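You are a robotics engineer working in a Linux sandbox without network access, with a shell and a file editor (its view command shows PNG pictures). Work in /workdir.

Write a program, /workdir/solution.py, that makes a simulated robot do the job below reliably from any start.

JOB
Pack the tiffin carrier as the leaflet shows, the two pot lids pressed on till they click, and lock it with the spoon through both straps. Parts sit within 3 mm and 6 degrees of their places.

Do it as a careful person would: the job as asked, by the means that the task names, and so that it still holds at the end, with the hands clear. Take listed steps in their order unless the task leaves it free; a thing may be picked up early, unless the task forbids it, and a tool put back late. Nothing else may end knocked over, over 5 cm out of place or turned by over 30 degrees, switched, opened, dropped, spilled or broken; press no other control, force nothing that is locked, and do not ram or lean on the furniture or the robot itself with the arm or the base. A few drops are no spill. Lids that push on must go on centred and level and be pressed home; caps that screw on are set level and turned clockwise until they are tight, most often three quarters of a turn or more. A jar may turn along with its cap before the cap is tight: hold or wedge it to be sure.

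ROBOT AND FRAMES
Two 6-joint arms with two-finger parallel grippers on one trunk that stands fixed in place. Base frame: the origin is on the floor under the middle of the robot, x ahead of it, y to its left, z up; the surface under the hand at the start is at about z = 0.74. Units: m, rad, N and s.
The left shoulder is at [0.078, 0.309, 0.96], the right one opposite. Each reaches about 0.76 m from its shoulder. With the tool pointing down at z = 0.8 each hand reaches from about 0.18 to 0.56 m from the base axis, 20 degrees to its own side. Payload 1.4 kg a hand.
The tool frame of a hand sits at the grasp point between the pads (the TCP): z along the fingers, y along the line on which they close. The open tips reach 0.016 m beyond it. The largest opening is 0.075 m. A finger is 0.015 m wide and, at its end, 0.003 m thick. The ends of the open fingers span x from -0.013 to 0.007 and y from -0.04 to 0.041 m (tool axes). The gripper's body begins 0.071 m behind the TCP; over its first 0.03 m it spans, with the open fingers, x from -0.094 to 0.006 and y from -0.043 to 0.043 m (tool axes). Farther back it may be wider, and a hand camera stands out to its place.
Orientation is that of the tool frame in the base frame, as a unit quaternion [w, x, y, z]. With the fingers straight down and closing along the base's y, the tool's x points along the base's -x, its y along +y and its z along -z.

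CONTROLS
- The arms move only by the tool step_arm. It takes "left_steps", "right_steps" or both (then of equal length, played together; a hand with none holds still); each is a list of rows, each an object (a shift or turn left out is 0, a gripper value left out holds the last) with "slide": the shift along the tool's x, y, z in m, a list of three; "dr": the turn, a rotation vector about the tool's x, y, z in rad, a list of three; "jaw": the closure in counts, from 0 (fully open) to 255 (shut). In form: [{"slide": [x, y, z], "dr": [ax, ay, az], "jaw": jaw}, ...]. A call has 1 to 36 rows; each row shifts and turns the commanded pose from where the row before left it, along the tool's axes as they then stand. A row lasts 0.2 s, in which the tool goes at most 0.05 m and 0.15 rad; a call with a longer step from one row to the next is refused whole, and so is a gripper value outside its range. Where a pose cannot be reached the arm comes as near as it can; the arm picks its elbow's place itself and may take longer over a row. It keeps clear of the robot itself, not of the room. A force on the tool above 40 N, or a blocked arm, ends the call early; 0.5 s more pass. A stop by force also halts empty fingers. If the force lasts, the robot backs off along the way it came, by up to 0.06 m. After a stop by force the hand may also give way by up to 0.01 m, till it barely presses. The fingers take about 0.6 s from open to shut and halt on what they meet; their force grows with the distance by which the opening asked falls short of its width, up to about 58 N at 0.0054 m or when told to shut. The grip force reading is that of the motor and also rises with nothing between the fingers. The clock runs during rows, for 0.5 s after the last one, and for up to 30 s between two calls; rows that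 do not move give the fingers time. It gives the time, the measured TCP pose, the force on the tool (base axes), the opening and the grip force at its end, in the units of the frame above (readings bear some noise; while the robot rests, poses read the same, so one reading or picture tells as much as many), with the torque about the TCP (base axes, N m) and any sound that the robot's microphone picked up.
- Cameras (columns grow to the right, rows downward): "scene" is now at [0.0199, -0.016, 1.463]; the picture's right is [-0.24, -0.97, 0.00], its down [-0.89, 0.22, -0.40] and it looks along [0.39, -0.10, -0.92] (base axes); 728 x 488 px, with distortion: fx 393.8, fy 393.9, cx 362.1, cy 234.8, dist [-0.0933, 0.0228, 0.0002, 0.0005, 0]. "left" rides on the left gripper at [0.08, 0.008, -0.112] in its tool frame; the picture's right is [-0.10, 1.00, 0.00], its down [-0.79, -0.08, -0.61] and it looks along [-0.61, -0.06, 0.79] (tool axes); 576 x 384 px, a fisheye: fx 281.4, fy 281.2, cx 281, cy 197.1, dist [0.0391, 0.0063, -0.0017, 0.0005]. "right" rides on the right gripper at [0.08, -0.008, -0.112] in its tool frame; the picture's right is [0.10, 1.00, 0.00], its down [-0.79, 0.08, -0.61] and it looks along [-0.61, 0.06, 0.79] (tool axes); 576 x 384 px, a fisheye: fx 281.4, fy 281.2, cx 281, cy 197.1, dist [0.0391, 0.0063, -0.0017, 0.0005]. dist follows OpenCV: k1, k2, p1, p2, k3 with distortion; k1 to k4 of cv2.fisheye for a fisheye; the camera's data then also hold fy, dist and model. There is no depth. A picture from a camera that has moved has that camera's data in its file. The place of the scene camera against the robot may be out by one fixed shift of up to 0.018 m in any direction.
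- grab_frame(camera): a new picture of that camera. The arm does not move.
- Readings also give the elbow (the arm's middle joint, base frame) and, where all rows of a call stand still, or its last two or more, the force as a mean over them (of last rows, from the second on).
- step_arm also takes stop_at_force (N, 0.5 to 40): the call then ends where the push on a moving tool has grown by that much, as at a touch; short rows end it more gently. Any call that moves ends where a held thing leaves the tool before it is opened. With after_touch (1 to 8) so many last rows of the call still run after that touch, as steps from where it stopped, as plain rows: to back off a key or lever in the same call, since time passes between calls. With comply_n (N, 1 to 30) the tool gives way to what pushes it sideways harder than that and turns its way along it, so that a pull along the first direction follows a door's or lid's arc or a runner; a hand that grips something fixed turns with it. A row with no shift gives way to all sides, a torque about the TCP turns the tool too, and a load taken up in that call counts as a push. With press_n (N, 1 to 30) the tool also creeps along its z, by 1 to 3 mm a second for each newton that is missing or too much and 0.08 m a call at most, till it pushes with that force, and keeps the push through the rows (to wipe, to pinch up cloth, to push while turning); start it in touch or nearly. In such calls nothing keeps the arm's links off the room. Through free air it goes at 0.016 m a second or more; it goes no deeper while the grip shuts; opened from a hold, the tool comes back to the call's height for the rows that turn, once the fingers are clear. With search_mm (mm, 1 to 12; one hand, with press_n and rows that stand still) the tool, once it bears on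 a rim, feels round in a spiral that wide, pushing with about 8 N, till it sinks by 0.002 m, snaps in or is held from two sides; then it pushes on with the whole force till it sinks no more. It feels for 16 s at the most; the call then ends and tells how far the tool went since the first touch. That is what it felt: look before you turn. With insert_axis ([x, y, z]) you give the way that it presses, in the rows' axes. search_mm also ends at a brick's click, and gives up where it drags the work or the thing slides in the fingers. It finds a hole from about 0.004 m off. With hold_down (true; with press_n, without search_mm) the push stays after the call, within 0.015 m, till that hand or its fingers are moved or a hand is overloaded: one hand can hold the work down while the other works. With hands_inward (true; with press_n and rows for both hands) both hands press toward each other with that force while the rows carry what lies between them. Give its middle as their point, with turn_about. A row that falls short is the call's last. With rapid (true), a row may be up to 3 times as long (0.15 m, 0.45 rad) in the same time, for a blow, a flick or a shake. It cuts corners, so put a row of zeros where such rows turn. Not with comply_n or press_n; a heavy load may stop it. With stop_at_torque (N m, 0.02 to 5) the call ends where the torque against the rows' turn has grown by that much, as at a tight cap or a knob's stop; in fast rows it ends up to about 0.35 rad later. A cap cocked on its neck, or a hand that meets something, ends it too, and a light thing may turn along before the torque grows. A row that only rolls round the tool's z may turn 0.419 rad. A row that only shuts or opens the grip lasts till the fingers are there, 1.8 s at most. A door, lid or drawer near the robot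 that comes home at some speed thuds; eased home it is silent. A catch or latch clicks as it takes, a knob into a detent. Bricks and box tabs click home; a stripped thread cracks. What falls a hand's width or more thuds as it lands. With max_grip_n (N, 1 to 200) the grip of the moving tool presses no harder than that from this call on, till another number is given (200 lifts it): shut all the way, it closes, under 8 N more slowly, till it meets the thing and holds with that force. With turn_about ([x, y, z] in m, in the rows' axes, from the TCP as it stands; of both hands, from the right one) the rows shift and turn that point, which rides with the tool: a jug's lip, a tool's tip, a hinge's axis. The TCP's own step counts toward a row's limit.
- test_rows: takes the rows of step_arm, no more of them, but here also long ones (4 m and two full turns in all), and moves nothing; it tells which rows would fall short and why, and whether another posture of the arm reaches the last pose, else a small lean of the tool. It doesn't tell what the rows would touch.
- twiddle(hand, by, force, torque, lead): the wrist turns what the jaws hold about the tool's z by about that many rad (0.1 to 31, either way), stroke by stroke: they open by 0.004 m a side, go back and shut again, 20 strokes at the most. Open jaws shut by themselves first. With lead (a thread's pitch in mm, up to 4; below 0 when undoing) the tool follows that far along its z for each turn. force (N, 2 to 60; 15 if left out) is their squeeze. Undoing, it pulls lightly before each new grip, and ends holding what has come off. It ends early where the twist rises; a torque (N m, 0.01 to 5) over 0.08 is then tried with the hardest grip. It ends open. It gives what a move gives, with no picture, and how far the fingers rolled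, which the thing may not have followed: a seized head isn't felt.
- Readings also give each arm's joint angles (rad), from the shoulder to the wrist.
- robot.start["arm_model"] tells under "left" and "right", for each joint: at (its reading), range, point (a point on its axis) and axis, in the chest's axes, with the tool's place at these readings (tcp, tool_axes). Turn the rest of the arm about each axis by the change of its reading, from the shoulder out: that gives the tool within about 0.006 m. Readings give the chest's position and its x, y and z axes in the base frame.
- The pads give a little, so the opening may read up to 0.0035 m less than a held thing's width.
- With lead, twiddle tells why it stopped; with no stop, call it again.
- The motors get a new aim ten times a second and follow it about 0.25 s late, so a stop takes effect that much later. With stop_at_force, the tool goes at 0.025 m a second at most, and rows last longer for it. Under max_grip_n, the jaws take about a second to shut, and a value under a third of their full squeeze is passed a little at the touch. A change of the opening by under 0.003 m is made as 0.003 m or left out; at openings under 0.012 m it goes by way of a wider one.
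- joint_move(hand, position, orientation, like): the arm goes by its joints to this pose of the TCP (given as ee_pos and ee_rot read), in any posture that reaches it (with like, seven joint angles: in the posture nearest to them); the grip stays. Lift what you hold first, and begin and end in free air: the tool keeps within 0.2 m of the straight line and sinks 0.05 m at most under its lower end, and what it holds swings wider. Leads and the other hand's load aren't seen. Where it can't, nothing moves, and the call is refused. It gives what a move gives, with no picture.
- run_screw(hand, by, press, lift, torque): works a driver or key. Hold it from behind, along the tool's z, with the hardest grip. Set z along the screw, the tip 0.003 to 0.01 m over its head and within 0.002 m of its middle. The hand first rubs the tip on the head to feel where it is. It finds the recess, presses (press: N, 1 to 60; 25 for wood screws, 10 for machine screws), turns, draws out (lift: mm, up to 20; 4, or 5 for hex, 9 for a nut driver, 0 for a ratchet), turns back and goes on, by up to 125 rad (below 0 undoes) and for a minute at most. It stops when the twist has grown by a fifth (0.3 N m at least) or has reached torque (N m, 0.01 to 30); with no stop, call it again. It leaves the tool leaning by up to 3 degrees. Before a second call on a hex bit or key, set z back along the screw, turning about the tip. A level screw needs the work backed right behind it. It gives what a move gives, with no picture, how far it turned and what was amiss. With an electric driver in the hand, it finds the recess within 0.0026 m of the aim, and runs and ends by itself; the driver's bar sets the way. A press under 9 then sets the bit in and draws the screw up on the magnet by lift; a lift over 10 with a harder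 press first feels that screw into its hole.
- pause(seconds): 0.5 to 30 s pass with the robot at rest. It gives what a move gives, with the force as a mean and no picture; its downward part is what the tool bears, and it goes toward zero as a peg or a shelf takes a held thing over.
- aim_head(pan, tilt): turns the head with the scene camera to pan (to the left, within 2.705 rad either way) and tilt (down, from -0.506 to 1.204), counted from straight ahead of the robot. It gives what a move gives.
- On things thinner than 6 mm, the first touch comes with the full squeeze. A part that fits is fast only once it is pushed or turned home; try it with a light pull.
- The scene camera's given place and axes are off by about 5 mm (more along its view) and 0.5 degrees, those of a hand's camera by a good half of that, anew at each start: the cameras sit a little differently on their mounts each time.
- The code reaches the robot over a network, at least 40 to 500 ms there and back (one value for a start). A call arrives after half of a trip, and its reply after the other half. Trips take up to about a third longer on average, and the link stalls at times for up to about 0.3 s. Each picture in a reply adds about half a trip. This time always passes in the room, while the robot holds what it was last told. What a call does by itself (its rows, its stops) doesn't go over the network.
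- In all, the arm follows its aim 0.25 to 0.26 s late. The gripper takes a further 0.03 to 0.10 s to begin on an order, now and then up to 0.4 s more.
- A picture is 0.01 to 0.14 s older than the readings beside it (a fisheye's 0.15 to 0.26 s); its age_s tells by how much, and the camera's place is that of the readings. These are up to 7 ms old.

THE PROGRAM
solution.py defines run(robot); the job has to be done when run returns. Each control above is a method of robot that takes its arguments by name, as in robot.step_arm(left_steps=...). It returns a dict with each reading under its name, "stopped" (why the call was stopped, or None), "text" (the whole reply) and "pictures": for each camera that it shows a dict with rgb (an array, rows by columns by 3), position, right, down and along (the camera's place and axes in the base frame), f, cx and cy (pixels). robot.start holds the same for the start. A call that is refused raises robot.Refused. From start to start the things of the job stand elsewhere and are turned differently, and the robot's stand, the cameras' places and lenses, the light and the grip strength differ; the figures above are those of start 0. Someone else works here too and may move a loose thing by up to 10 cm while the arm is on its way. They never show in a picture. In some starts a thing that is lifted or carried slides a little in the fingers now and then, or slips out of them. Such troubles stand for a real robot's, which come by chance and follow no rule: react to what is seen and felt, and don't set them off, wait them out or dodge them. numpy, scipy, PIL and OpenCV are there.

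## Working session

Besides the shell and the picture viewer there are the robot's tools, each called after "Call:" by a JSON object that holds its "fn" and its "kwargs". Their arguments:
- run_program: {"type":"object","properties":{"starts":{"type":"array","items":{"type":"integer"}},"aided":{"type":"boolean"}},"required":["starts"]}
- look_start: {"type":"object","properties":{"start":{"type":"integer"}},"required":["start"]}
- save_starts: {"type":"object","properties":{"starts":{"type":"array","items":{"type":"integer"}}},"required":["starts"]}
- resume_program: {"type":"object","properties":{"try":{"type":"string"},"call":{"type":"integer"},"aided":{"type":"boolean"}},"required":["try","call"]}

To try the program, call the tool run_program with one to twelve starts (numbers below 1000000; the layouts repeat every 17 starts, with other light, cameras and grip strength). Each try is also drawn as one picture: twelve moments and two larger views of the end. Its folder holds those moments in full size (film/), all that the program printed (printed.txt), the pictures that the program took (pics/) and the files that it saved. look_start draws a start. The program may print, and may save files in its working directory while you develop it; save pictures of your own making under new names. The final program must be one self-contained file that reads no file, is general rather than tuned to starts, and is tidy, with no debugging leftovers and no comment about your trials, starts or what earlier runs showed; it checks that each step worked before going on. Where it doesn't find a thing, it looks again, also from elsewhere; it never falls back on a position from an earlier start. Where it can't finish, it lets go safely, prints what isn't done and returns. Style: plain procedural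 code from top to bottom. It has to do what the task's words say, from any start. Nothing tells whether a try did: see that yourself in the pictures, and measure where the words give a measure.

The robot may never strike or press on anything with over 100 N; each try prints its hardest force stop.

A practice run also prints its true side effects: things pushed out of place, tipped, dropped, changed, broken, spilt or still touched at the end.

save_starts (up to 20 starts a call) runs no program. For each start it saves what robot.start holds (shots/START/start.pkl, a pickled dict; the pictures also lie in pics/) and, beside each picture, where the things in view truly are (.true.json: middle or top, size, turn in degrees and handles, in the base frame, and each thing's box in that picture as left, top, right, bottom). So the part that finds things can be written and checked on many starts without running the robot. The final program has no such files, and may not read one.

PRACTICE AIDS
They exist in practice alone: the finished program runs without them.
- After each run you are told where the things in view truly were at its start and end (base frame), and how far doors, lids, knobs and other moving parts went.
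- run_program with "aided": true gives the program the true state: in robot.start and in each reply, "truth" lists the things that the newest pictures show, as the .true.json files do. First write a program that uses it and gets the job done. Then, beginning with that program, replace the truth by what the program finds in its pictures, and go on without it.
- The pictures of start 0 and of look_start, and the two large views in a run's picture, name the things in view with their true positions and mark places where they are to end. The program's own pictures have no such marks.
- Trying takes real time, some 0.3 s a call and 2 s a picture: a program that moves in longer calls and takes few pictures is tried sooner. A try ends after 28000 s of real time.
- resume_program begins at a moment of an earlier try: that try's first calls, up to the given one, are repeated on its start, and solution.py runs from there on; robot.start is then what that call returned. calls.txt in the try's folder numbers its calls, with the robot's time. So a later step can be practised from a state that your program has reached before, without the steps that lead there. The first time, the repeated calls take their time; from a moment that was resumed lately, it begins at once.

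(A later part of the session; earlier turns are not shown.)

```bash
cd /workdir; cat src/p6_find.py; cat tools/tr.sh tools/ov.py tools/dev.py; cat solution.py; cat devrun.py
```

```text
# ---------------------------------------------------------------- finding the parts

PLAN_X, PLAN_Y = np.arange(0.14, 0.8, 0.002), np.arange(-0.78, 0.62, 0.002)
KINDS = [TIERS, INNER_LIDS] + [(name,) for name in SHAPES if name not in TIERS + INNER_LIDS]


def plan_view(xs, ys, z):
    return np.stack(np.meshgrid(xs, ys, [z], indexing='ij'), -1)[:, :, 0]


def pixels(picture, points):
    """Where points of the room lie in a picture, and which of them it shows."""
    X = apply(inverse(camera_located(picture)[0]), points)
    uv = project(picture, X).reshape(-1, points.shape[-2], 2)
    return uv, (sample(picture['clear'], uv) > 0) & (X[..., 2] > 0)


def add_hues(picture):
    """Notes for each pixel the logarithms of red and green over blue, less the table's, and if it shows the table."""
    logs = np.log(picture['image'] + 2)
    logs[..., :2] -= logs[..., 2:]
    uv, shown = pixels(picture, block_points(range(200, 600, 10), range(-500, 500, 10), (1000 * TABLE,)))
    tones = sample(logs, uv)[shown]
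    logs -= np.median(tones[tones[:, 0] <= np.median(tones[:, 0])], 0)
    picture['hues'] = logs[..., :2].copy()
    picture['table'] = (np.abs(logs - (0.02, 0.01, -0.2)) < (0.15, 0.09, 0.65)).all(-1).astype(np.uint8)


def merit(picture, name, fit):
    """How well a fit bears out that the part stands there on the table: outline, colour and surroundings."""
    if not fit['found']:
        return 0
    shape, T = SHAPES[name], camera_located(picture)[0] @ fit['pose']
    uv, shown = pixels(picture, apply(T, shape['patch']))
    shown &= sample(picture['image'], uv).max(-1) < 245
    hue = np.array(shape.get('hue', STEEL_HUE))
    off = np.median(sample(picture['hues'], uv)[shown], 0) - hue if shown.mean() > 0.5 else 0.2 * hue
    uv, shown = pixels(picture, apply(T, ring_points(shape['radius'] + 14, (-shape.get('raised', 0),))))
    bare = sample(picture['table'], uv)[shown].sum() / (shown.sum() + 1)
    tinge = min(0.3, (off @ unit(hue[::-1] * (1, -1)) / 0.3) ** 2) if shape.get('pure') else 0
    return fit['found'] / (len(fit['edges']) + 4) - 1.5 * (off @ off) / (hue @ hue) - tinge - 1.5 * max(0, 0.45 - bare)


def rough_places(picture, name, count):
    """Where on the table the level outline of a part best fits a picture that is laid flat."""
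    shape = SHAPES[name]
    edges = shape['edges'][(shape['edges'][:, 16] > 0) & (shape['edges'][:, 8] == 1)]
    edges = edges[edges[:, 2] == np.median(edges[:, 2])]
    ground = shape.get('raised', 0) * MM + TABLE
    uv, shown = pixels(picture, plan_view(PLAN_X, PLAN_Y, ground + edges[0, 2]))
    flat = cv2.GaussianBlur(sample(picture['image'], uv) @ edges[0, 12:15].astype(np.float32), (0, 0), 0.8)
    slope = np.stack(np.gradient(flat), -1)
    slope *= shown[..., None]
    slope /= np.linalg.norm(slope, axis=-1, keepdims=True) + 4
    half = int(shape['radius']) // 2 + 2
    slope = cv2.copyMakeBorder(slope, half, half, half, half, cv2.BORDER_CONSTANT)
    yaws = np.arange(0, shape['period'], 3 * DEG) if shape['girth'] < shape['radius'] / 2 else [0]
    best, best_yaw = np.full(flat.shape, -np.inf), np.zeros(flat.shape)
    for yaw in yaws:
        turned, stencil = moved(edges, turn('z', yaw)), np.zeros((2 * half + 1, 2 * half + 1, 2), np.float32)
        np.add.at(stencil, tuple((turned[:, :2] / 0.002 + half).round().astype(int).T), -turned[:, 9:11])
        score = cv2.matchTemplate(slope, stencil, cv2.TM_CCORR) / len(edges)
        best, best_yaw = np.maximum(best, score), np.where(score > best, yaw, best_yaw)
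    places = []
    while len(places) < count and best.max() > 0.15:
        i, j = np.unravel_index(np.argmax(best), best.shape)
        places.append(shift(PLAN_X[i], PLAN_Y[j], ground) @ turn('z', best_yaw[i, j]))
        best[max(0, i - 10):i + 11, max(0, j - 10):j + 11] = 0
    return places


def sighting(picture, name, place, in_view):
    """The fit of a part from a rough place, with the best of all its headings."""
    shape, sigma = SHAPES[name], standing(name, 3, 2)
    sigma[2] += 0.3 * np.sqrt(np.diag(belief['P'])[AT['scene']][2]) * (picture['camera'] == 'scene')
    fit = refit(picture, name, place, sigma, in_view)
    if 'period' in shape and fit['found']:
        headings = fit['place'] @ turn('z', np.arange(0, 2 * np.pi, DEG))
        fit = max((refit(picture, name, guess, sigma, in_view) for guess in likeliest(picture, name, headings, shape['edges'], 3)),
                  key=lambda other: other['found'])
    return fit


def overlap(name, T, other, place):
    """Whether two parts would stand on each other."""
    spines = [apply(pose, block_points(np.linspace(-1, 1, 9) * (SHAPES[part]['radius'] - SHAPES[part]['girth']), [0], [0]))
              for part, pose in ((name, T), (other, place))]
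    return cdist(spines[0][:, :2], spines[1][:, :2]).min() < 0.75 * (SHAPES[name]['girth'] + SHAPES[other]['girth']) * MM


def search(picture, verdict, names):
    """Looks all over the table for the named parts, and enters each where it fits better than it did."""
    in_view = blockers(picture['camera'])
    in_view = ({name: back for name, back in in_view[0].items() if name not in names}, in_view[1])
    taken = {name: pose_of(name) for name in in_view[0] if things[name]['carrier'] == 'table'}
    offers = [(merit(picture, name, verdict[name]) + 0.12, name, pose_of(name), None) for name in names if name in verdict]
    offers += [(0, name, pose_of(name), None) for name in names if name in things and name not in verdict]
    for kind in KINDS:
        sought = [name for name in kind if name in names]
        for place in rough_places(picture, kind[0], len(kind) + 4) if sought else ():
            if not any(overlap(kind[0], place, *other) for other in taken.items()):
                fit = sighting(picture, kind[0], place, in_view)
                if fit['found'] and len(fit['edges']) > 0.7 * facing(SHAPES[kind[0]]['edges'], fit['pose']).sum():
                    offers += [(merit(picture, name, fit), name, fit['place'], fit) for name in sought]
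    note_offers(offers)
    for worth, name, place, fit in sorted(offers, key=lambda offer: -offer[0]):
        if name in taken or (fit and worth < SHAPES[name].get('sure', 0.55)) or any(overlap(name, place, *other) for other in taken.items()):
            continue
        taken[name] = place
        if fit:
            enter(picture, name, place)
    for name in set(names) - set(taken):
        things.pop(name, None)


def enter(picture, name, place):
    """Takes a part into the filter at the place where a picture shows it."""
    T = upright(inverse(pose_of('table')) @ place)
    T[2, 3] = SHAPES[name].get('raised', 0) * MM
    set_thing(name, 'table', T, standing(name, 15, 4 if 'period' in SHAPES[name] else 0.01))
    fit = match(picture, SHAPES[name]['edges'], located(name), blockers(picture['camera']))
    if convincing(fit):
        absorb(fit)


# ---------------------------------------------------------------- whatever else stands on the table

MAP_X, MAP_Y, MAP_Z = np.arange(0.21, 0.95, 0.01), np.arange(-0.9, 0.8, 0.01), TABLE + np.arange(0, 0.3, 0.01)


def carve(picture, solid):
    """Clears the cells of the room through which a picture shows the table or a known part."""
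    eye, sight = camera_located(picture)[0], 0.7 if picture['camera'] in SIDE else 1.5
    free = cv2.morphologyEx(picture['table'], cv2.MORPH_CLOSE, np.ones((2, 2))) * np.float32(sight)
    for name in things:
        top = apply(pose_of(name), np.vstack([SHAPES[name]['points'], SHAPES[name]['edges'][:, :3]]))
        X = apply(inverse(eye), np.vstack([top, top * (1, 1, 0) + TABLE * UP]))
        if X[:, 2].min() > 0.03:
            hull, far = cv2.convexHull(project(picture, X).round().astype(np.int32)), np.linalg.norm(X, axis=1).max()
            patch = cv2.fillConvexPoly(np.zeros_like(free), hull, min(sight, far + 0.03))
            free = np.maximum(free, cv2.dilate(patch, np.ones((9, 9))))
    free = cv2.erode(free * picture['clear'], cv2.getStructuringElement(cv2.MORPH_ELLIPSE, (9, 9)))
    for level, z in zip(solid, MAP_Z):
        cells = plan_view(MAP_X, MAP_Y, z)
        uv, shown = pixels(picture, cells)
        level &= ~(shown & (np.linalg.norm(cells - eye[:3, 3], axis=-1) < sample(free, uv)))


def map_room(solid):
    """Keeps the surface of what is left standing on the table, and the wall at the table's right end."""
    room['wall'] = MAP_Y[np.argmax((~solid[0]).sum(0) > 8)]
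    solid[:3] = np.maximum.accumulate(solid[2::-1])[::-1]
    solid = np.minimum.accumulate(solid)
    k, i, j = np.nonzero(solid & ~binary_erosion(solid, border_value=1) & (MAP_Y > room['wall'] + 0.03))
    kept = (k < 5) | ((k + i + j) % 2 == 0)
    rest = apply(pose_of('spoon'), block_points(np.linspace(-58, 48, 12), (-11, 11), (0,)))
    room['clutter'] = balls(np.vstack([np.c_[MAP_X[i], MAP_Y[j], MAP_Z[k]][kept], rest]), 0.004)


# ---------------------------------------------------------------- looking around

VIEWS = [(hand, x, y * SIDE[hand], yaw * SIDE[hand]) for hand in ('right', 'left')
         for x, y, yaw in ((0.28, 0.44, -0.25), (0.3, 0.33, 0.35), (0.42, 0.22, 0), (0.3, 0.1, -0.7))]


def inspect(robot, camera, thorough=False):
    """Takes a picture and searches it for the parts that are missing or no longer where they were."""
    picture = picture_of(robot, camera)
    if camera in SIDE:
        study_fingers(picture)
    verdict = study(picture)
    add_hues(picture)
    doubted = [name for name in verdict if things[name]['carrier'] == 'table' and (thorough or not verdict[name]['good'])]
    search(picture, verdict, missing() + [name for name in doubted if name != 'frame' or not packed('rice tier')])
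    return dict(picture, verdict=verdict)


def packed(name):
    return name in things and things[name].get('packed', False)


def carrier_seen(verdict):
    return any(fit['good'] for name, fit in verdict.items() if name == 'frame' or packed(name))


def missing():
    return [name for name in SHAPES if name not in things]


def view_from(robot, view, thorough=False):
    hand, x, y, yaw = view
    park(robot, OTHER[hand])
    go(robot, hand, readings_for(hand, shift(x, y, 1.05) @ pointing(yaw, 0.08)), 0.075)
    return inspect(robot, hand, thorough)


def find_missing(robot):
    """Looks from the head and then from one viewpoint after another, till every part has been seen."""
    for aside in (0, 0.05):
        for hand in SIDE:
            if missing():
                park(robot, hand)
        if missing():
            inspect(robot, 'scene')
        for hand, x, y, yaw in VIEWS:
            if missing():
                view_from(robot, (hand, x + aside, y, yaw - 6 * aside * SIDE[hand]))
    if missing():
        raise Trouble('not found: ' + ', '.join(missing()))


def find_carrier(robot):
    """Looks for the loaded carrier farther and farther around where it stood, from the head and from a hand."""
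    for reach in (0, 10, 40):
        for hand in SIDE:
            park(robot, hand)
        for camera in ('scene', 'right'):
            if camera in SIDE:
                x, y = pose_of('frame')[:2, 3]
                go(robot, camera, readings_for(camera, shift(x - 0.06, y, 1.09) @ pointing(0.4, 0.3)), 0.075)
            doubt('frame', spread(reach, 0, 0, reach / 5))
            if carrier_seen(look(robot, camera)):
                return
    raise Trouble('the carrier is not to be seen')


def survey(robot):
    """Finds the parts and maps all else, with the hands above anything that may stand on the table."""
    room.update(ground=0.98, wall=-0.63, clutter=np.zeros((0, 4)))
    for hand in SIDE:
        slide(robot, hand, [shift(z=max(0.01, 1.06 - pose_of(hand)[2, 3])) @ pose_of(hand)], 0.15)
    for hand in SIDE:
        park(robot, hand)
    robot.aim_head(pan=-0.05, tilt=1.1)
    room['head'] = inspect(robot, 'scene')['position']
    solid = np.ones((len(MAP_Z), len(MAP_X), len(MAP_Y)), bool)
    for view in VIEWS:
        carve(view_from(robot, view, thorough=True), solid)
    park(robot, 'left')
    find_missing(robot)
    carve(inspect(robot, 'scene'), solid)
    map_room(solid)
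    room['ground'] = TABLE + 0.04


def note_offers(offers):
    pass
#!/bin/sh
# tr.sh run from to [m]: trace between calls
f=$(ls -d /workdir/runs/$1*)/trace.txt
awk -v a=$2 -v b=$3 -v m=$4 '{ if (match($0,/\[[0-9]+\]/)) n=substr($0,RSTART+1,RLENGTH-2)+0; if (n>=a && n<=b && (m=="m" || $1 !~ /^m\[/ || $0 ~ /heard/)) print }' $f | sed 's/bias \[[^]]*\] //; s/ +-\[.*//; s/ rows / /' | cut -c1-150
from dev import *
# ov.py run[_start] calls... : sheet of overlays
run=glob.glob(f'/workdir/runs/{sys.argv[1]}*')[0]; ims=[]; sc=1.0
for a in sys.argv[2:]:
    if a.startswith('x'): sc=float(a[1:]); continue
    for f in sorted(glob.glob(f'{run}/ov/{int(a):04d}*.jpg')): ims.append(cv2.resize(cv2.imread(f),None,fx=sc,fy=sc,interpolation=cv2.INTER_AREA))
sheet(ims)
import sys,json,pickle,time,glob
sys.path.insert(0,'/workdir')
import numpy as np, cv2
import core as C
from core import *
from rec import read
np.set_printoptions(precision=2,suppress=True,linewidth=170)
NAMES={'tiffin frame':'frame','green chutney pot':'green pot','red pickle pot':'red pot','carrying handle':'handle','locking spoon':'spoon','green pot lid':'green lid','red pot lid':'red lid'}
def truth_list(items):
    out={};n=0
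    for t in items:
        name=NAMES.get(t['name'],t['name'])
        if name=='inner lid': n+=1; name=f'inner lid {n}'
        if name in SHAPES and 'centre' in t:
            out[name]=shift(t['centre'][0],t['centre'][1],t['foot_top_z'][0]-TABLE)@turn('z',t['yaw']*DEG)
    return out
def layout(start):
    items=[]
    for s in range(start%17,51,17):
        for f in sorted(glob.glob(f'/workdir/shots/{s}/pics/*.true.json'),reverse=True):
            for t in json.load(open(f))['things']:
                if not any(u['name']==t['name'] and np.hypot(u['centre'][0]-t['centre'][0],u['centre'][1]-t['centre'][1])<0.02 for u in items): items.append(t)
    return items
def set_arms(o):
    for h in SIDE:
        q=np.delete(o[h+'_joint angles'],2)
        T=shift(*o[h+'_ee_pos']); w,x,y,z=o[h+'_ee_rot']; T[:3,:3]=Rotation.from_quat([x,y,z,w]).as_matrix()
        if h in arms and 'q' in arms[h] and belief: loosen_play(h,q-arms[h]['q'])
        arms.setdefault(h,dict(load=np.zeros(3),load_at=np.zeros(3)))
        arms[h].update(q=q,width=o[h+'_gripper_width'])
def draw(pic,verdict,scale=2,allthings=False):
    im=cv2.resize((255*(pic['rgb'][:,:,::-1]/255.)**0.7).astype(np.uint8),None,fx=scale,fy=scale,interpolation=cv2.INTER_CUBIC)
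    for name,f in verdict.items():
        uv=project(pic,apply(f['pose'],f['edges'][:,:3]))
        for p,h in zip(uv,f['hits']):
            col=((0,255,0) if h>0.5 else (0,0,255)) if f.get('good',True) else ((255,255,0) if h>0.5 else (255,0,255))
            cv2.circle(im,tuple(((p+0.5)*scale*16-8).round().astype(int)),16,col,-1,cv2.LINE_AA,4)
    if 'clear' in pic:
        m=cv2.resize(pic['clear'],None,fx=scale,fy=scale,interpolation=cv2.INTER_NEAREST); cs,_=cv2.findContours(m,cv2.RETR_LIST,cv2.CHAIN_APPROX_SIMPLE); cv2.drawContours(im,cs,-1,(0,160,255),1)
    return im if pic['camera']=='scene' else im[::-1,::-1].copy()
def sheet(ims,W=1730,f='/workdir/view/a.png'):
    x=y=hh=0; pos=[]
    for im in ims:
        if x+im.shape[1]>W: x=0;y+=hh+2;hh=0
        pos.append((x,y)); x+=im.shape[1]; hh=max(hh,im.shape[0])
    S=np.zeros((y+hh,max(p[0]+im.shape[1] for p,im in zip(pos,ims)),3),np.uint8)
    for im,(x,y) in zip(ims,pos): S[y:y+im.shape[0],x:x+im.shape[1]]=im
    cv2.imwrite(f,S)
def label(im,s): cv2.putText(im,str(s),(5,16),0,0.55,(0,255,255),1); return im
def states(run):
    d=glob.glob(f'/workdir/runs/{run}*')[0]; L=read(d+'/log.pkl'); S=read(d+'/states.pkl'); first=S[0][0]-[l[0] for l in L].index('grab_frame') if L[0][2]['t']>0.5 else 0
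    for n,cam,before,res in S:
        o=L[n-first][2] if L[n-first][0]=='grab_frame' else L[0][2]
        if cam in o.get('pictures',{}): yield n,cam,o['pictures'][cam],before,res
def restore(before):
    for d,s in zip((belief,arms,things),pickle.loads(before)): d.clear(); d.update(s)
    belief['P']=belief['P'].astype(float)
room.update(ground=TABLE,wall=-2,clutter=np.zeros((0,4)))
def survey_pictures(run):
    L=read(glob.glob(f'/workdir/runs/{run}*')[0]+'/log.pkl')
    for n,k,o in L:
        if n!='grab_frame' or 'left_joint angles' in o: set_arms(o)
        if n=='grab_frame': yield prepare(o['pictures'][k['camera']],k['camera'])
import sys
sys.path.insert(0,'/workdir')
from devrun import *
def run(robot):
    out=sys.stdout; sys.stdout=open('trace.txt','w',buffering=1)
    try:
        if robot.start['t']>0.5:
            lay=json.load(open('/workdir/resume.json'))
            q=np.array(robot.start['right_joint angles']); best=None
            for run_,call in lay:
                b,a,t,r=pickle.load(open(f'/workdir/runs/{run_}/ck_{call}.pkl','rb')); d=np.abs(np.delete(q,2)-a['right']['q']).max()
                if best is None or d<best[0]: best=(d,run_,call)
            d,run_,call=best; print('resume',best)
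            load(f'/workdir/runs/{run_}/ck_{call}.pkl'); robot=hook(robot,first=call)
            try:
                c=cargo_of('right')
                if c:
                    try: C.put(robot,'right',c[0],arms['right']['way'])
                    except Trouble as e: print('Mishap',e); free_hands(robot)
                if not packed('spoon'): pack(robot)
                free_hands(robot)
            except Trouble as e: print('Mishap: gave up',e); give_up(robot)
        else:
            robot=hook(robot); C.run(robot)
        C.look(robot,'scene')
    except Exception: traceback.print_exc(file=sys.stdout)
    sys.stdout.close(); sys.stdout=out
    L=open('trace.txt').read().split('\n')
    print('\n'.join([l[:130] for l in L if l.startswith('Mishap')][:5]+[l[:100] for l in L if l.startswith(('Stopped','The carrier'))]+[l[:100] for l in L[-2:]]))
"""dev only: logging, overlays, truth initialisation, checkpoints"""
import sys,os,time,pickle,glob,json,traceback
sys.path.insert(0,'/workdir'); sys.path.insert(0,'/workdir/tools')
os.environ['OMP_NUM_THREADS']='1'; os.environ['OPENBLAS_NUM_THREADS']='1'
import numpy as np, cv2
cv2.setNumThreads(1)
import core as C
from core import *
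from dev import draw,label,layout,truth_list,NAMES
from rec import Rec
np.set_printoptions(precision=1,suppress=True,linewidth=200)
U=np.r_[[1e3]*3,[1/DEG]*3]
N={'pic':0}; T0=time.time()
def fm(v,d=1): return '['+' '.join(f'{x:.{d}f}' for x in v)+']'
def hook(robot,overlay=True,first=0):
    R=Rec(robot); R.n=first; st=C.study; sd=C.send
    os.makedirs('ov',exist_ok=True); SF=open('states.pkl','wb')
    def study(p,*a,**k):
        before=pickle.dumps((dict(belief,P=belief['P'].astype(np.float32)),arms,things))
        v=st(p,*a,**k); N['pic']+=1
        pickle.dump((R.n,p['camera'],before,{n:(f['pose'],f['good'],f['share'],things[n]['carrier']) for n,f in v.items()}),SF); SF.flush()
        print(f"   p[{R.n}] {p['camera']}",' '.join(f"{a[:3]}{a[-1]}{'' if f['good'] else '!'}:{f['share']:.2f}/{f['surprise']:.0f}" for a,f in v.items() if not f['good'] or f['surprise']>8 or things[a]['carrier']!='table' or a=='frame'),flush=True)
        if overlay: cv2.imwrite(f"ov/{R.n:04d}{p['camera'][0]}.jpg",label(draw(p,v,1.5),f"{p['camera']} call {R.n}"),[cv2.IMWRITE_JPEG_QUALITY,85])
        return v
    def send(robot,hand,rows,**k):
        r=sd(robot,hand,rows,**k); a=arms[hand]
        txt=r['text']; snd=[l for l in txt.split('\n') if 'sound' in l.lower() or 'hear' in l.lower() or 'short' in l.lower() or 'click' in l.lower()]
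        print(f"   m[{R.n}] t={r['t']:.0f} w{time.time()-T0:.0f} c{time.process_time():.0f} {hand[0]} rows {len(rows)} miss {fm((a['q']-a.get('wanted',a['q']))*1e3,0)} bias {fm(a['bias']*1e3,0)} w {a['width']*1e3:.1f} F {fm(r[hand+'_force'])}",*snd,flush=True)
        return r
    def note(tag,name,at):
        print(f"  {tag}[{R.n}] {name} @{at['reference'][:5]} {at['pose'][0,3]*1e3:.0f},{at['pose'][2,3]*1e3:.0f}: {fm(miss_at(name,at)*U)} +-{fm(uncertainty(name,at['reference'])[:5]*U[:5])}",flush=True)
    def checkpoint(robot,name): save(R,name.replace(' ','_'))
    en=C.enter
    def enter(p,name,place):
        if name in things: print(f"  REENTER[{R.n}] {name} {p['camera']} moved {fm((place[:2,3]-pose_of(name)[:2,3])*1e3,0)} turned {wrap(heading(place)-heading(pose_of(name)),SHAPES[name].get('period',1e-9))/DEG:.0f}",flush=True)
        en(p,name,place)
    C.enter=enter; C.study=study; C.send=send; C.note=note; C.checkpoint=checkpoint
    return R
def which_layout(robot):
    p=np.array(robot.start['right_ee_pos']+robot.start['left_ee_pos'])
    return int(np.argmin([np.abs(p-np.array(o['right_ee_pos']+o['left_ee_pos'])).sum() for o in (pickle.load(open(f'/workdir/shots/{s}/start.pkl','rb')) for s in range(17))]))
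def save(R,name):
    pickle.dump((belief,arms,things,dict(room)),open(f'ck_{R.n}.pkl','wb')); print(f' == checkpoint {name} at call {R.n}')
def load(path):
    for d,s in zip((belief,arms,things,room),pickle.load(open(path,'rb'))): d.clear(); d.update(s)
    room.setdefault('head',np.array([0.02,-0.016,1.463]))
    for n,t in things.items():
        if t['carrier'] in SHAPES: t.setdefault('packed',True)
    for h,a in arms.items():
        w=a.get('way'); c=cargo_of(h)
        a['way']=WAYS[c[0]] if c and w is not None and (not isinstance(w,list) or w[-1]['reference']!='table') else (w if isinstance(w,list) else None)
def six(T): return to_six(T)*U
def truth_init(lay):
    items=layout(lay)
    for n,T in truth_list(items).items(): set_thing(n,'table',T,spread(1,0.2,0.1,1 if 'period' in SHAPES[n] else 0.01))
    F=pose_of('frame')
    if np.sin(heading(F)+0.5)>0: set_turned('frame',turn('z',np.pi))
    cl=[]
    for t in items:
        if NAMES.get(t['name'],t['name']) in SHAPES or t['name'] in ('inner lid','tiffin leaflet','spoon rest') or 'centre' not in t or t['centre'][1]>0.8: continue
        s=np.array(t['size'])/2
        P=np.column_stack(grid(*[np.linspace(-a,a,int(2*a/0.02)+2) for a in s])); cl.append(apply(shift(*t['centre'])@turn('z',t['yaw']*DEG),P))
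    far=max(0.63,max(pose_of(n)[0,3]+0.07 for n in things if -0.42<pose_of(n)[1,3]<0.0))
    cl.append(block_points((far*1e3,),np.arange(-430,0,20),np.arange(740,1010,20)))
    room['clutter']=balls(np.vstack(cl),0.005)
def first_survey(robot,start):
    for h,s in SIDE.items():
        p=prepare(start['pictures'][h],h); study_fingers(p); C.study(p)
    for h,s in SIDE.items():
        for y,yaw in ((0.12,-0.7),(0.33,0.3)):
            go(robot,h,readings_for(h,shift(0.3,y*s,1.03)@pointing(yaw*s,0.25))); p=picture_of(robot,h); study_fingers(p); C.study(p)
        park(robot,h)
```

```bash
cd /workdir/tools; ./tr.sh 027_start68 470 540 | head -70; python ov.py 027_start68 x0.8 489 490 491 492 493 494 495 496
```

```text
   p[471] right gret:0.74/0
   p[474] right frae:0.94/0 gret:0.61/0
  in hand [ 1.8  0.2  2.4  0.1 -0.5  0. ] 0.0386
   p[476] right empr:0.79/3 frae:0.97/4 redt!:0.00/0 gret:0.52/1
  aligned[476] green pot @empty 0,68: [-1.9 -1.6 -0.7 -0.0 -0.0 0.0]
   p[478] right empr:0.90/1 frae:0.95/1 redt:0.42/6 gret:0.94/1
  step[478] green pot @empty 0,20: [2.0 1.5 -0.8 0.2 -0.3 -0.0]
   p[480] right empr:0.94/1 frae:0.97/1 redt!:0.37/4 gret:0.90/0
  aligned[480] green pot @empty 0,20: [0.5 0.1 -0.4 -0.2 -0.2 0.0]
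 == checkpoint green_pot_hover at call 480
   p[482] right empr:0.89/1 frae:0.92/1 redt!:0.20/1 gret:0.67/0
  step[482] green pot @empty 0,9: [0.8 0.7 -1.3 -0.7 -1.5 0.0]
   p[485] right empr:0.92/2 frae:0.97/0 redt:0.70/5 gret:0.77/1
  left[485] green pot @empty 0,9: [0.6 0.8 -2.2 -0.7 -0.6 0.0]
   p[487] right empr:0.83/2 frae:0.97/1 redt:0.93/1 gret:0.82/1
  left[487] green pot @empty 0,9: [0.5 0.6 -2.0 -0.8 -0.4 0.0]
 == checkpoint errand at call 487
   p[488] scene empr:0.87/3 frae:0.87/1 redt:0.97/0 gret:0.87/1
===== red lid right 1.8 lean 8 [ 1.3  0.  18.9] red pot [ 432.9 -160.9]
   p[490] right 
   p[492] right redd!:0.00/0
   p[493] right gred!:0.54/0 redd!:0.00/0
Mishap: the red lid is not where it was.
 == checkpoint errand at call 495
   p[496] scene empr:0.78/1 frae:0.86/1 redt:1.00/0 gret:0.78/0
===== red lid right 1.8 lean 8 [ 1.3  0.  18.9] red pot [ 433. -161.]
   p[499] right 
   p[501] right redd!:0.00/0
   p[502] right redd!:0.08/6
Mishap: the red lid is not where it was.
 == checkpoint errand at call 505
   p[506] scene empr:0.76/1 frae:0.85/1 redt:0.96/0 gret:0.79/0
===== red lid right 1.7 lean 8 [ 1.3  0.  18.9] red pot [ 433.1 -161.1]
   p[509] right 
   p[511] right gred!:0.54/0 redd!:0.00/0
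   p[512] right gred!:0.54/0 redd!:0.00/0
Mishap: the red lid is not where it was.
 == checkpoint errand at call 515
   p[516] scene empr:0.75/0 frae:0.86/0 redt:1.00/0 gret:0.80/0
===== red lid right 1.7 lean 8 [ 1.3  0.  18.9] red pot [ 433.1 -161.1]
   p[519] right 
   p[521] right redd!:0.00/0
   p[522] right redd!:0.09/7
Mishap: the red lid is not where it was.
 == checkpoint errand at call 525
   p[526] scene empr:0.76/0 frae:0.85/0 redt:0.97/0 gret:0.80/0
===== red lid right 1.7 lean 8 [ 1.3  0.  18.9] red pot [ 433.1 -161.1]
   p[529] right 
   p[531] right redd!:0.00/0
   p[532] right redd!:0.07/3
Mishap: the red lid is not where it was.
 == checkpoint errand at call 535
   p[536] scene empr:0.75/0 frae:0.85/0 redt:0.99/0 gret:0.80/0
===== red lid right 1.6 lean 8 [ 1.3  0.  18.9] red pot [ 433.1 -161.1]
   p[539] right 
```

View /workdir/view/a.png

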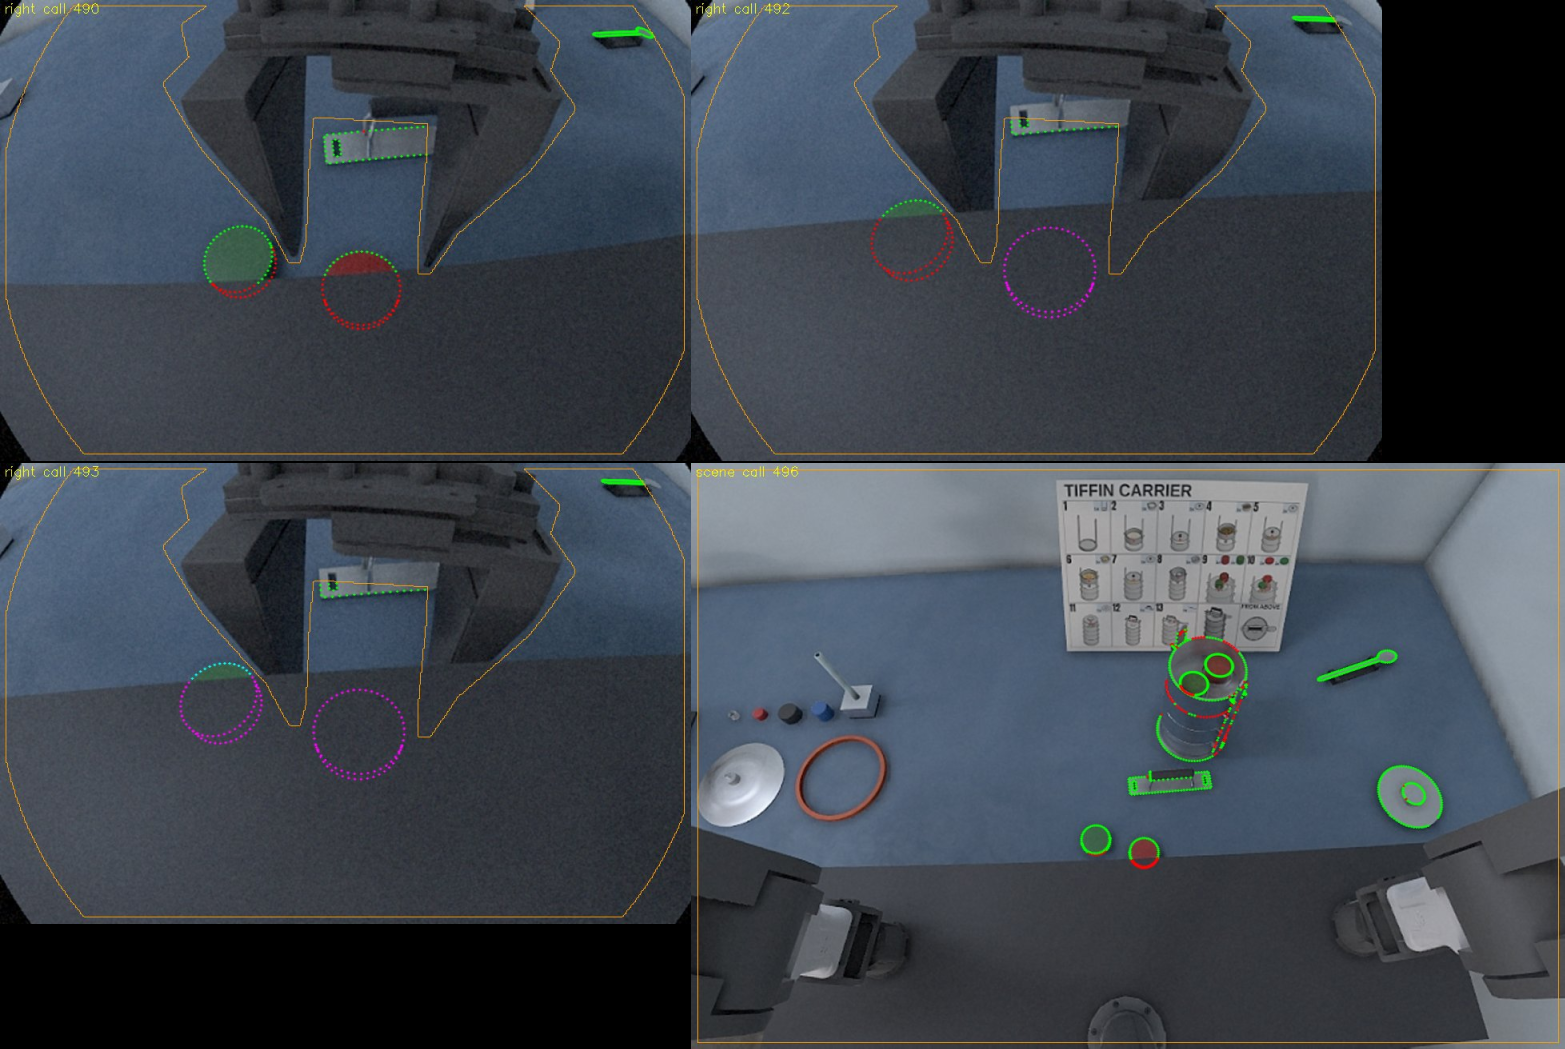

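```bash
cd /workdir/tools; ./tr.sh 027_start79 18 60 m| cut -c1-170 | head -50; ls ../runs/027_start79 | head -30; grep -n "Mishap" ../runs/027_start82/trace.txt | head -20;  grep -n "Mishap" ../runs/027_start77/trace.txt | head -20
```

```text
   m[18] t=84 w174 c38 l 18 miss [1 6 -0 -25 -4 -2] w 75.1 F [-2.3 -1.1 -2.5]
   p[19] left frae:0.82/1
   m[20] t=96 w228 c47 l 10 miss [-1 -0 2 -13 0 -4] w 75.1 F [2.3 1.6 1.3]
   p[21] left frae:0.80/1
   m[22] t=104 w259 c52 l 17 miss [-1 12 -18 -241 -7 3] w 75.1 F [0.5 0.2 1.6]
   p[23] left frae:0.94/1
   m[24] t=114 w289 c57 l 14 miss [3 -1 3 -71 -2 6] w 75.1 F [2.7 -2.6 1.7]
   p[25] left frae:0.90/0
   m[26] t=129 w341 c66 l 31 miss [1 2 1 -1 10 3] w 75.1 F [0.9 1.9 1.3]
   p[27] scene frae:0.95/0
 == checkpoint errand at call 27
   p[28] scene frae:0.94/0
===== frame right 1.6 lean 24 [ 60.5  -3.7 193.2] table [ 420.9 -139.3]
   m[29] t=137 w354 c68 r 28 miss [3 3 -6 10 2 2] w 20.4 F [-4.2 -0.5 -0.9]
   p[30] right frae:0.67/0
   m[31] t=140 w358 c68 r 11 miss [-3 1 -3 6 -5 -1] w 20.4 F [3.6 1.4 1.4]
   p[32] right frae:0.83/11
   m[33] t=143 w362 c68 r 10 miss [-2 3 -3 2 -1 -0] w 20.4 F [0.0 -0.3 1.0]
   p[34] right frae:0.74/1
   m[35] t=144 w365 c68 r 3 miss [-2 3 -2 2 1 -0] w 2.6 F [0.5 -0.3 2.9]
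   p[36] right frae:0.88/2
   m[37] t=146 w369 c68 r 6 miss [2 2 -2 7 2 -0] w 2.6 F [0.0 -1.6 -5.0]
   m[38] t=150 w372 c68 r 13 miss [-0 4 10 -7 5 -2] w 2.6 F [-3.6 -1.4 -5.2]
   p[39] right frae:0.82/0
Mishap: no free way for the right hand.
   m[40] t=153 w379 c69 r 11 miss [-3 2 10 -8 0 -2] w 2.6 F [-2.9 -0.2 -5.1]
   p[41] scene frae:0.91/5
Mishap: no free way for the right hand.
   m[42] t=157 w387 c71 r 7 miss [0 15 -19 16 5 -0] w 2.6 F [-3.6 -0.5 -5.0]
   p[43] scene frae:0.93/1
Mishap: no free way for the right hand.
   m[44] t=160 w396 c72 r 3 miss [-0 1 -2 4 0 0] w 2.6 F [-2.6 0.1 -4.7]
   p[45] scene frae:0.93/1
Mishap: no free way for the right hand.
   m[46] t=162 w402 c74 r 3 miss [-1 0 -1 -1 0 -2] w 2.6 F [-0.6 0.3 -3.0]
   p[47] scene frae:0.93/0
Mishap: no free way for the right hand.
   m[48] t=165 w410 c75 r 3 miss [-0 0 0 0 -0 -0] w 2.6 F [-1.8 -0.2 -4.4]
   p[49] scene frae:0.91/0
Mishap: no free way for the right hand.
   m[50] t=168 w416 c77 r 3 miss [-0 0 -2 3 0 -1] w 2.6 F [-2.1 -0.6 -4.9]
   p[51] scene frae:0.89/0
Mishap: no free way for the right hand.
   m[52] t=170 w421 c78 r 3 miss [-0 0 -0 -0 0 0] w 2.6 F [-0.5 -0.2 -3.1]
   p[53] scene frae:0.89/0
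Mishap: no free way for the right hand.
   m[54] t=173 w427 c79 r 3 miss [-0 0 -0 -0 0 0] w 2.6 F [-0.3 -0.7 -2.5]
   p[55] scene frae:0.88/0
Mishap: no free way for the right hand.
   m[56] t=176 w433 c81 r 3 miss [-0 0 -0 -0 0 0] w 2.6 F [-0.9 0.0 -3.7]
calls.txt
ck_27.pkl
film
film.png
log.pkl
ov
pics
printed.txt
solution.py
states.pkl
trace.txt
264:Mishap: the curry tier is not where it was.
443:Mishap: no free way for the left hand.
770:Mishap: the red lid is not where it was.
779:Mishap: the red lid is not where it was.
785:Mishap: no free way for the right hand.
792:Mishap: the red lid is not where it was.
801:Mishap: the red lid is not where it was.
807:Mishap: the right hand was stopped: out of reach.
813:Mishap: the right hand was stopped: out of reach.
819:Mishap: the right hand was stopped: out of reach.
828:Mishap: the red lid is not where it was.
834:Mishap: the right hand was stopped: out of reach.
843:Mishap: the red lid is not where it was.
685:Mishap: the red lid is not where it was.
696:Mishap: the red lid is not where it was.
707:Mishap: the red lid is not where it was.
718:Mishap: the red lid is not where it was.
729:Mishap: the red lid is not where it was.
740:Mishap: the red lid is not where it was.
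751:Mishap: the red lid is not where it was.
762:Mishap: the red lid is not where it was.
773:Mishap: the red lid is not where it was.
784:Mishap: the red lid is not where it was.
795:Mishap: the red lid is not where it was.
806:Mishap: the red lid is not where it was.
817:Mishap: the red lid is not where it was.
```

```bash
cd /workdir/tools; ./tr.sh 027_start70 1 420 | grep -v "^   p\[" | cut -c1-150 | head -120
```

```text
 == checkpoint errand at call 27
===== green lid left 0.2 lean 8 [-1.3  0.  18.9] table [380.  70.]
  in hand [ 0.2 -0.2  0.5 -0.6  1.3 -0.1] 0.0442
  aligned[44] green lid @table 380,60: [-0.4 0.6 0.7 0.2 -0.3 -0.0]
 == checkpoint green_lid_hover at call 44
  step[46] green lid @table 380,0: [-1.2 0.5 -1.0 -0.4 -0.2 0.0]
  left[49] green lid @table 380,0: [-1.4 0.5 -0.8 -0.0 0.4 -0.0]
  left[51] green lid @table 380,0: [-1.5 0.5 -0.8 0.0 0.5 0.0]
 == checkpoint errand at call 51
===== frame right 1.3 lean 24 [ 60.5   3.7 193.2] table [270. -40.]
  in hand [ 1.4  3.7  0.6  0.7 -0.6  0. ] 0.0026
  aligned[71] frame @table 270,68: [-3.6 -2.6 -1.4 -0.3 0.4 -0.3]
 == checkpoint frame_hover at call 71
  step[73] frame @table 270,0: [-1.4 -0.5 1.9 -0.1 -0.0 -0.0]
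  left[77] frame @table 270,0: [-1.4 -0.3 -1.5 0.3 0.3 0.0]
  left[79] frame @table 270,0: [-1.4 -0.3 -1.1 0.3 0.3 0.1]
 == checkpoint errand at call 79
===== frame left 0.1 lean 16 [ 60.5   2.5 193.7] table [276.7 -12.5]
  in hand [ 1.7 -0.3 -0.  -0.1 -0.6  0.5] 0.0026
  aligned[96] frame @table 277,68: [-2.2 0.3 -2.7 -0.1 0.5 -0.4]
 == checkpoint frame_hover at call 96
  step[98] frame @table 277,0: [-1.0 -2.5 0.8 -0.2 0.2 0.3]
  left[102] frame @table 277,0: [-1.4 -2.0 0.5 -0.3 0.2 -0.2]
  left[104] frame @table 277,0: [-1.4 -2.0 0.5 -0.4 0.2 -0.3]
 == checkpoint errand at call 104
===== rice tier left 0.3 lean 16 [ 9.1 54.5 50.7] table [500.  10.]
  in hand [ 2.7 -0.6  0.7 -0.4 -0.3  2.6] 0.0036
  aligned[120] rice tier @table 500,60: [1.4 0.3 0.1 -0.2 0.1 0.3]
 == checkpoint rice_tier_hover at call 120
  step[122] rice tier @table 500,0: [0.6 -1.4 -0.5 -0.3 -0.7 0.1]
  left[126] rice tier @table 500,0: [0.4 -0.8 -0.6 -0.5 -0.3 0.3]
  left[128] rice tier @table 500,0: [0.3 -0.7 -0.5 -0.4 -0.2 0.2]
 == checkpoint errand at call 128
===== rice tier right 0.7 lean 24 [15.1 53.2 50.2] frame [275.7 -10.7]
  in hand [ 0.6  0.1  0.6 -1.   0.2 -1.3] 0.003
  aligned[153] rice tier @frame 0,240: [0.9 -2.5 -1.1 -0.4 -0.0 -0.3]
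  step[155] rice tier @frame 0,200: [-2.1 0.1 1.6 0.3 0.5 0.1]
  aligned[155] rice tier @frame 0,200: [-2.1 0.1 1.6 0.3 0.5 0.1]
  step[157] rice tier @frame 0,198: [-0.4 1.8 -0.8 0.3 0.4 0.1]
  aligned[157] rice tier @frame 0,198: [-0.4 1.8 -0.8 0.3 0.4 0.1]
  step[159] rice tier @frame 0,198: [1.8 -1.2 -1.1 -1.9 -1.3 0.5]
  aligned[161] rice tier @frame 0,198: [-0.5 0.3 0.4 -0.2 -0.3 0.3]
  step[163] rice tier @frame 0,180: [-0.2 -1.0 -0.3 -0.4 -0.8 0.4]
  aligned[163] rice tier @frame 0,180: [-0.2 -1.0 -0.3 -0.4 -0.8 0.4]
  step[165] rice tier @frame 0,12: [-0.9 0.7 -1.7 0.2 0.3 -0.5]
  aligned[178] rice tier @frame 0,12: [-0.3 -0.7 0.2 -0.4 0.8 0.1]
 == checkpoint rice_tier_hover at call 178
  step[180] rice tier @frame 0,4: [-0.2 0.4 0.9 -0.2 0.6 0.3]
  left[184] rice tier @frame 0,4: [0.4 0.5 1.2 -0.1 0.4 0.5]
  left[186] rice tier @frame 0,4: [0.2 0.5 1.0 0.0 0.2 0.5]
 == checkpoint errand at call 186
===== inner lid 1 right 1.2 lean 8 [ 1.3  0.  20.9] rice tier [275.9 -11.3]
  in hand [-1.5  0.1 -0.6  0.2  0.1 -0.1] 0.0158
  aligned[202] inner lid 1 @frame 0,238: [2.9 2.1 -0.1 -0.3 -0.2 0.0]
  step[204] inner lid 1 @rice  0,55: [-0.1 -4.0 -0.9 -0.2 -0.6 0.0]
  aligned[211] inner lid 1 @rice  0,55: [-0.1 -0.7 -0.6 1.0 0.2 0.0]
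  step[213] inner lid 1 @rice  0,44: [1.3 -0.4 -0.8 0.4 -1.4 -0.0]
  aligned[215] inner lid 1 @rice  0,44: [-0.7 -0.7 0.0 0.0 0.0 0.0]
 == checkpoint inner_lid_1_hover at call 215
  step[217] inner lid 1 @rice  0,28: [0.6 0.5 -0.5 0.1 -0.4 -0.0]
  left[220] inner lid 1 @rice  0,28: [0.8 0.7 -1.6 0.1 -0.4 -0.0]
  left[222] inner lid 1 @rice  0,28: [0.8 0.8 -1.3 1.6 -0.7 -0.0]
 == checkpoint errand at call 222
===== curry tier left 0.5 lean 24 [-25.8  48.9  50.2] table [ 270. -170.]
  in hand [-0.1  0.3  1.8 -1.  -0.1 -0.1] 0.0033
  aligned[240] curry tier @table 270,60: [2.6 0.3 0.1 0.3 -0.3 0.3]
 == checkpoint curry_tier_hover at call 240
  step[242] curry tier @table 270,0: [-2.8 -1.8 0.0 -0.2 0.8 0.2]
  left[246] curry tier @table 270,0: [-2.0 -1.7 0.2 -0.1 0.6 0.2]
  left[248] curry tier @table 270,0: [-2.1 -1.8 0.0 -0.0 0.6 0.2]
 == checkpoint errand at call 248
===== curry tier right 0.3 lean 16 [24.7 49.4 50.7] rice tier [275.9 -10.8]
  in hand [-1.4  1.3  1.7 -0.4  0.7 -2.4] 0.003
  aligned[264] curry tier @frame 0,240: [0.2 0.5 0.1 -0.3 0.3 0.3]
  step[266] curry tier @frame 0,200: [-0.3 0.1 0.8 -0.3 0.1 0.2]
  aligned[266] curry tier @frame 0,200: [-0.3 0.1 0.8 -0.3 0.1 0.2]
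  step[268] curry tier @frame 0,198: [-1.6 0.3 -0.4 0.0 0.3 -0.1]
  aligned[270] curry tier @frame 0,198: [1.2 -0.4 -0.6 -0.1 -0.2 -0.1]
  step[272] curry tier @frame 0,198: [-8.7 10.0 0.4 0.1 0.4 -1.2]
  step[274] curry tier @frame 0,198: [-10.2 6.2 0.4 0.2 0.5 -1.1]
  BLOCKED[274] curry tier @frame 0,198: [-10.2 6.2 0.4 0.2 0.5 -1.1]
Mishap: the curry tier cannot be lined up.
  aligned[288] curry tier @table 350,60: [-1.4 -0.7 -0.1 -0.1 -0.4 -0.6]
 == checkpoint curry_tier_hover at call 288
  step[290] curry tier @table 350,0: [0.2 -1.4 -0.0 -0.1 -0.3 -0.3]
  left[294] curry tier @table 350,0: [0.3 -1.4 0.0 -0.1 -0.2 -0.3]
  left[296] curry tier @table 350,0: [0.3 -1.4 -0.0 -0.1 -0.2 -0.3]
 == checkpoint errand at call 297
===== curry tier right 0.2 lean 16 [-13.9  53.5  50.7] rice tier [276.4  -1.3]
  in hand [ 0.8  0.5  1.8 -0.9 -0.2  0.5] 0.0033
  aligned[311] curry tier @frame 0,240: [-1.7 0.3 1.5 0.3 0.2 -0.3]
  step[313] curry tier @frame 0,200: [-1.2 0.5 0.2 0.1 0.5 0.1]
  aligned[313] curry tier @frame 0,200: [-1.2 0.5 0.2 0.1 0.5 0.1]
  step[315] curry tier @frame 0,198: [-0.1 0.0 0.9 0.2 -0.1 -0.1]
  aligned[315] curry tier @frame 0,198: [-0.1 0.0 0.9 0.2 -0.1 -0.1]
  step[317] curry tier @frame 0,198: [1.9 0.8 -0.4 0.0 -1.1 0.5]
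  aligned[319] curry tier @frame 0,198: [-1.8 0.2 -0.9 -0.1 -0.0 -0.0]
   SLIP curry tier 77 103 [-0.3 -1.5  1.5 -1.9  0.6  0.2]
  step[321] curry tier @frame 0,180: [-1.6 1.7 12.7 2.0 0.4 -0.2]
  step[323] curry tier @frame 0,180: [-2.5 1.7 13.0 1.9 0.4 -0.3]
  BLOCKED[323] curry tier @frame 0,180: [-2.5 1.7 13.0 1.9 0.4 -0.3]
  aligned[327] curry tier @frame 0,198: [0.6 0.5 0.9 0.3 0.8 1.0]
  step[329] curry tier @frame 1,180: [-3.4 1.2 10.0 0.4 2.2 0.1]
   SLIP curry tier 58 88 [-5.8 -1.4 -0.1 -1.6  6.6 -0.1]
  step[331] curry tier @frame 1,180: [2.0 3.9 6.7 2.4 -4.9 -1.4]
  BLOCKED[331] curry tier @frame 1,180: [2.0 3.9 6.7 2.4 -4.9 -1.4]
Mishap: the carrier is being pushed.
  aligned[340] curry tier @table 490,60: [0.7 1.0 0.9 0.2 0.0 -0.3]
 == checkpoint curry_tier_hover at call 340
  step[342] curry tier @table 490,0: [1.6 0.5 0.7 0.0 -0.7 0.0]
  left[346] curry tier @table 490,0: [1.8 0.7 0.9 -0.0 -0.4 0.3]
  left[348] curry tier @table 490,0: [1.9 0.7 0.8 -0.0 -0.4 0.3]
 == checkpoint errand at call 349
===== curry tier right 0.2 lean 16 [24.7 49.4 50.7] rice tier [276.8  -1.1]
  in hand [-0.7  0.6 -1.1 -0.9 -0.7 -3. ] 0.004
  aligned[371] curry tier @frame 0,240: [-0.4 -2.2 1.5 -0.5 -0.3 0.1]
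  step[373] curry tier @frame 0,200: [1.1 0.2 0.6 0.6 0.2 -0.2]
  aligned[373] curry tier @frame 0,200: [1.1 0.2 0.6 0.6 0.2 -0.2]
  step[375] curry tier @frame 0,198: [-3.3 1.9 2.2 0.2 0.9 -0.2]
  aligned[391] curry tier @frame 0,198: [-2.5 0.4 0.2 -0.3 0.6 0.3]
```

```bash
cd /workdir/tools; ./tr.sh 027_start70 262 290 m | cut -c1-150; python ov.py 027_start70 x0.66 264 266 268 270 272 274 276 277 278 279
```

```text
   p[262] right curr:0.87/0 ricr:0.88/0 frae:0.72/0
   m[263] t=504 w904 c88 r 25 miss [1 -2 4 -1 -1 -0] w 3.0 F [-1.8 -2.7 -5.0]
  in hand [-1.4  1.3  1.7 -0.4  0.7 -2.4] 0.003
   p[264] right curr!:0.34/22 ricr:0.74/0 frae:1.00/1 char!:0.34/0 inn1:0.66/3
  aligned[264] curry tier @frame 0,240: [0.2 0.5 0.1 -0.3 0.3 0.3]
   m[265] t=507 w910 c88 r 13 miss [-2 -0 -2 2 -5 -3] w 3.0 F [3.2 1.4 -0.7]
   p[266] right curr!:0.44/18 ricr:0.75/1 frae:1.00/1 inn1:0.83/4
  step[266] curry tier @frame 0,200: [-0.3 0.1 0.8 -0.3 0.1 0.2]
  aligned[266] curry tier @frame 0,200: [-0.3 0.1 0.8 -0.3 0.1 0.2]
   m[267] t=510 w916 c88 r 10 miss [-1 1 1 -7 -1 2] w 3.0 F [1.7 1.8 -0.8]
   p[268] right curr!:0.48/26 ricr:0.85/0 frae:0.92/1 inn1:0.84/1
  step[268] curry tier @frame 0,198: [-1.6 0.3 -0.4 0.0 0.3 -0.1]
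   m[269] t=511 w920 c88 r 3 miss [-0 0 -0 5 0 -1] w 3.0 F [-1.3 -0.1 -2.0]
   p[270] right curr!:0.35/18 ricr:0.86/0 frae:0.87/1 inn1:0.88/1
  aligned[270] curry tier @frame 0,198: [1.2 -0.4 -0.6 -0.1 -0.2 -0.1]
   m[271] t=513 w924 c89 r 5 miss [-6 -1 -2 -33 15 13] w 3.0 F [1.7 -0.3 -3.1]
   p[272] right curr!:0.80/38 ricr!:0.21/0 frae!:0.00/1 inn1!:0.19/0
  step[272] curry tier @frame 0,198: [-8.7 10.0 0.4 0.1 0.4 -1.2]
   m[273] t=515 w928 c89 r 4 miss [-10 -1 0 -39 9 9] w 3.0 F [2.8 0.3 -2.7]
   p[274] right curr!:0.75/31 ricr!:0.22/1 frae!:0.00/42 inn1!:0.22/1
  step[274] curry tier @frame 0,198: [-10.2 6.2 0.4 0.2 0.5 -1.1]
  BLOCKED[274] curry tier @frame 0,198: [-10.2 6.2 0.4 0.2 0.5 -1.1]
   m[275] t=517 w934 c89 r 7 miss [5 -3 0 -30 -16 14] w 3.0 F [1.8 3.7 -0.8]
   p[276] right curr:0.79/18 ricr!:0.23/6 frae!:0.21/2 inn1!:0.24/18
   m[277] t=519 w939 c89 r 5 miss [3 -7 8 -32 -0 7] w 3.0 F [1.3 2.9 -1.0]
   m[278] t=520 w941 c89 r 3 miss [2 0 0 -25 -1 5] w 3.0 F [1.1 0.6 -3.0]
   m[279] t=521 w943 c89 r 3 miss [-0 -0 0 -25 -3 5] w 3.0 F [1.2 1.5 -2.9]
   p[280] right curr:0.84/0 ricr!:0.22/4 frae!:0.37/6 inn1!:0.32/7 char!:0.45/1
   m[281] t=523 w948 c89 r 3 miss [2 0 -0 -23 2 9] w 3.0 F [1.3 0.7 -2.3]
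   m[282] t=524 w950 c89 r 3 miss [2 -0 0 -23 -2 8] w 3.0 F [1.7 2.2 -1.9]
   m[283] t=525 w952 c89 r 3 miss [1 0 0 -23 -1 8] w 3.0 F [-0.4 -0.1 -4.2]
   p[284] right curr:0.80/0 ricr!:0.30/7 frae!:0.32/6 inn1!:0.29/9
Mishap: the curry tier cannot be lined up.
   m[285] t=531 w961 c90 r 23 miss [0 -10 16 -9 -1 3] w 3.0 F [-3.4 -1.7 -3.8]
   p[286] scene ricr:0.91/17 frae:0.91/2 curr:0.96/2 inn1:0.61/0
   m[287] t=538 w973 c91 r 26 miss [1 -12 8 -3 9 8] w 3.0 F [0.4 1.1 -2.8]
   p[288] right curr:0.95/3 ricr:1.00/1 frae:0.96/1
  aligned[288] curry tier @table 350,60: [-1.4 -0.7 -0.1 -0.1 -0.4 -0.6]
 == checkpoint curry_tier_hover at call 288
   m[289] t=541 w979 c91 r 14 miss [1 -7 1 3 -1 1] w 3.0 F [-1.6 -0.9 1.6]
   p[290] right curr:0.86/1 hane:0.96/9 frae:0.95/1
  step[290] curry tier @table 350,0: [0.2 -1.4 -0.0 -0.1 -0.3 -0.3]
```

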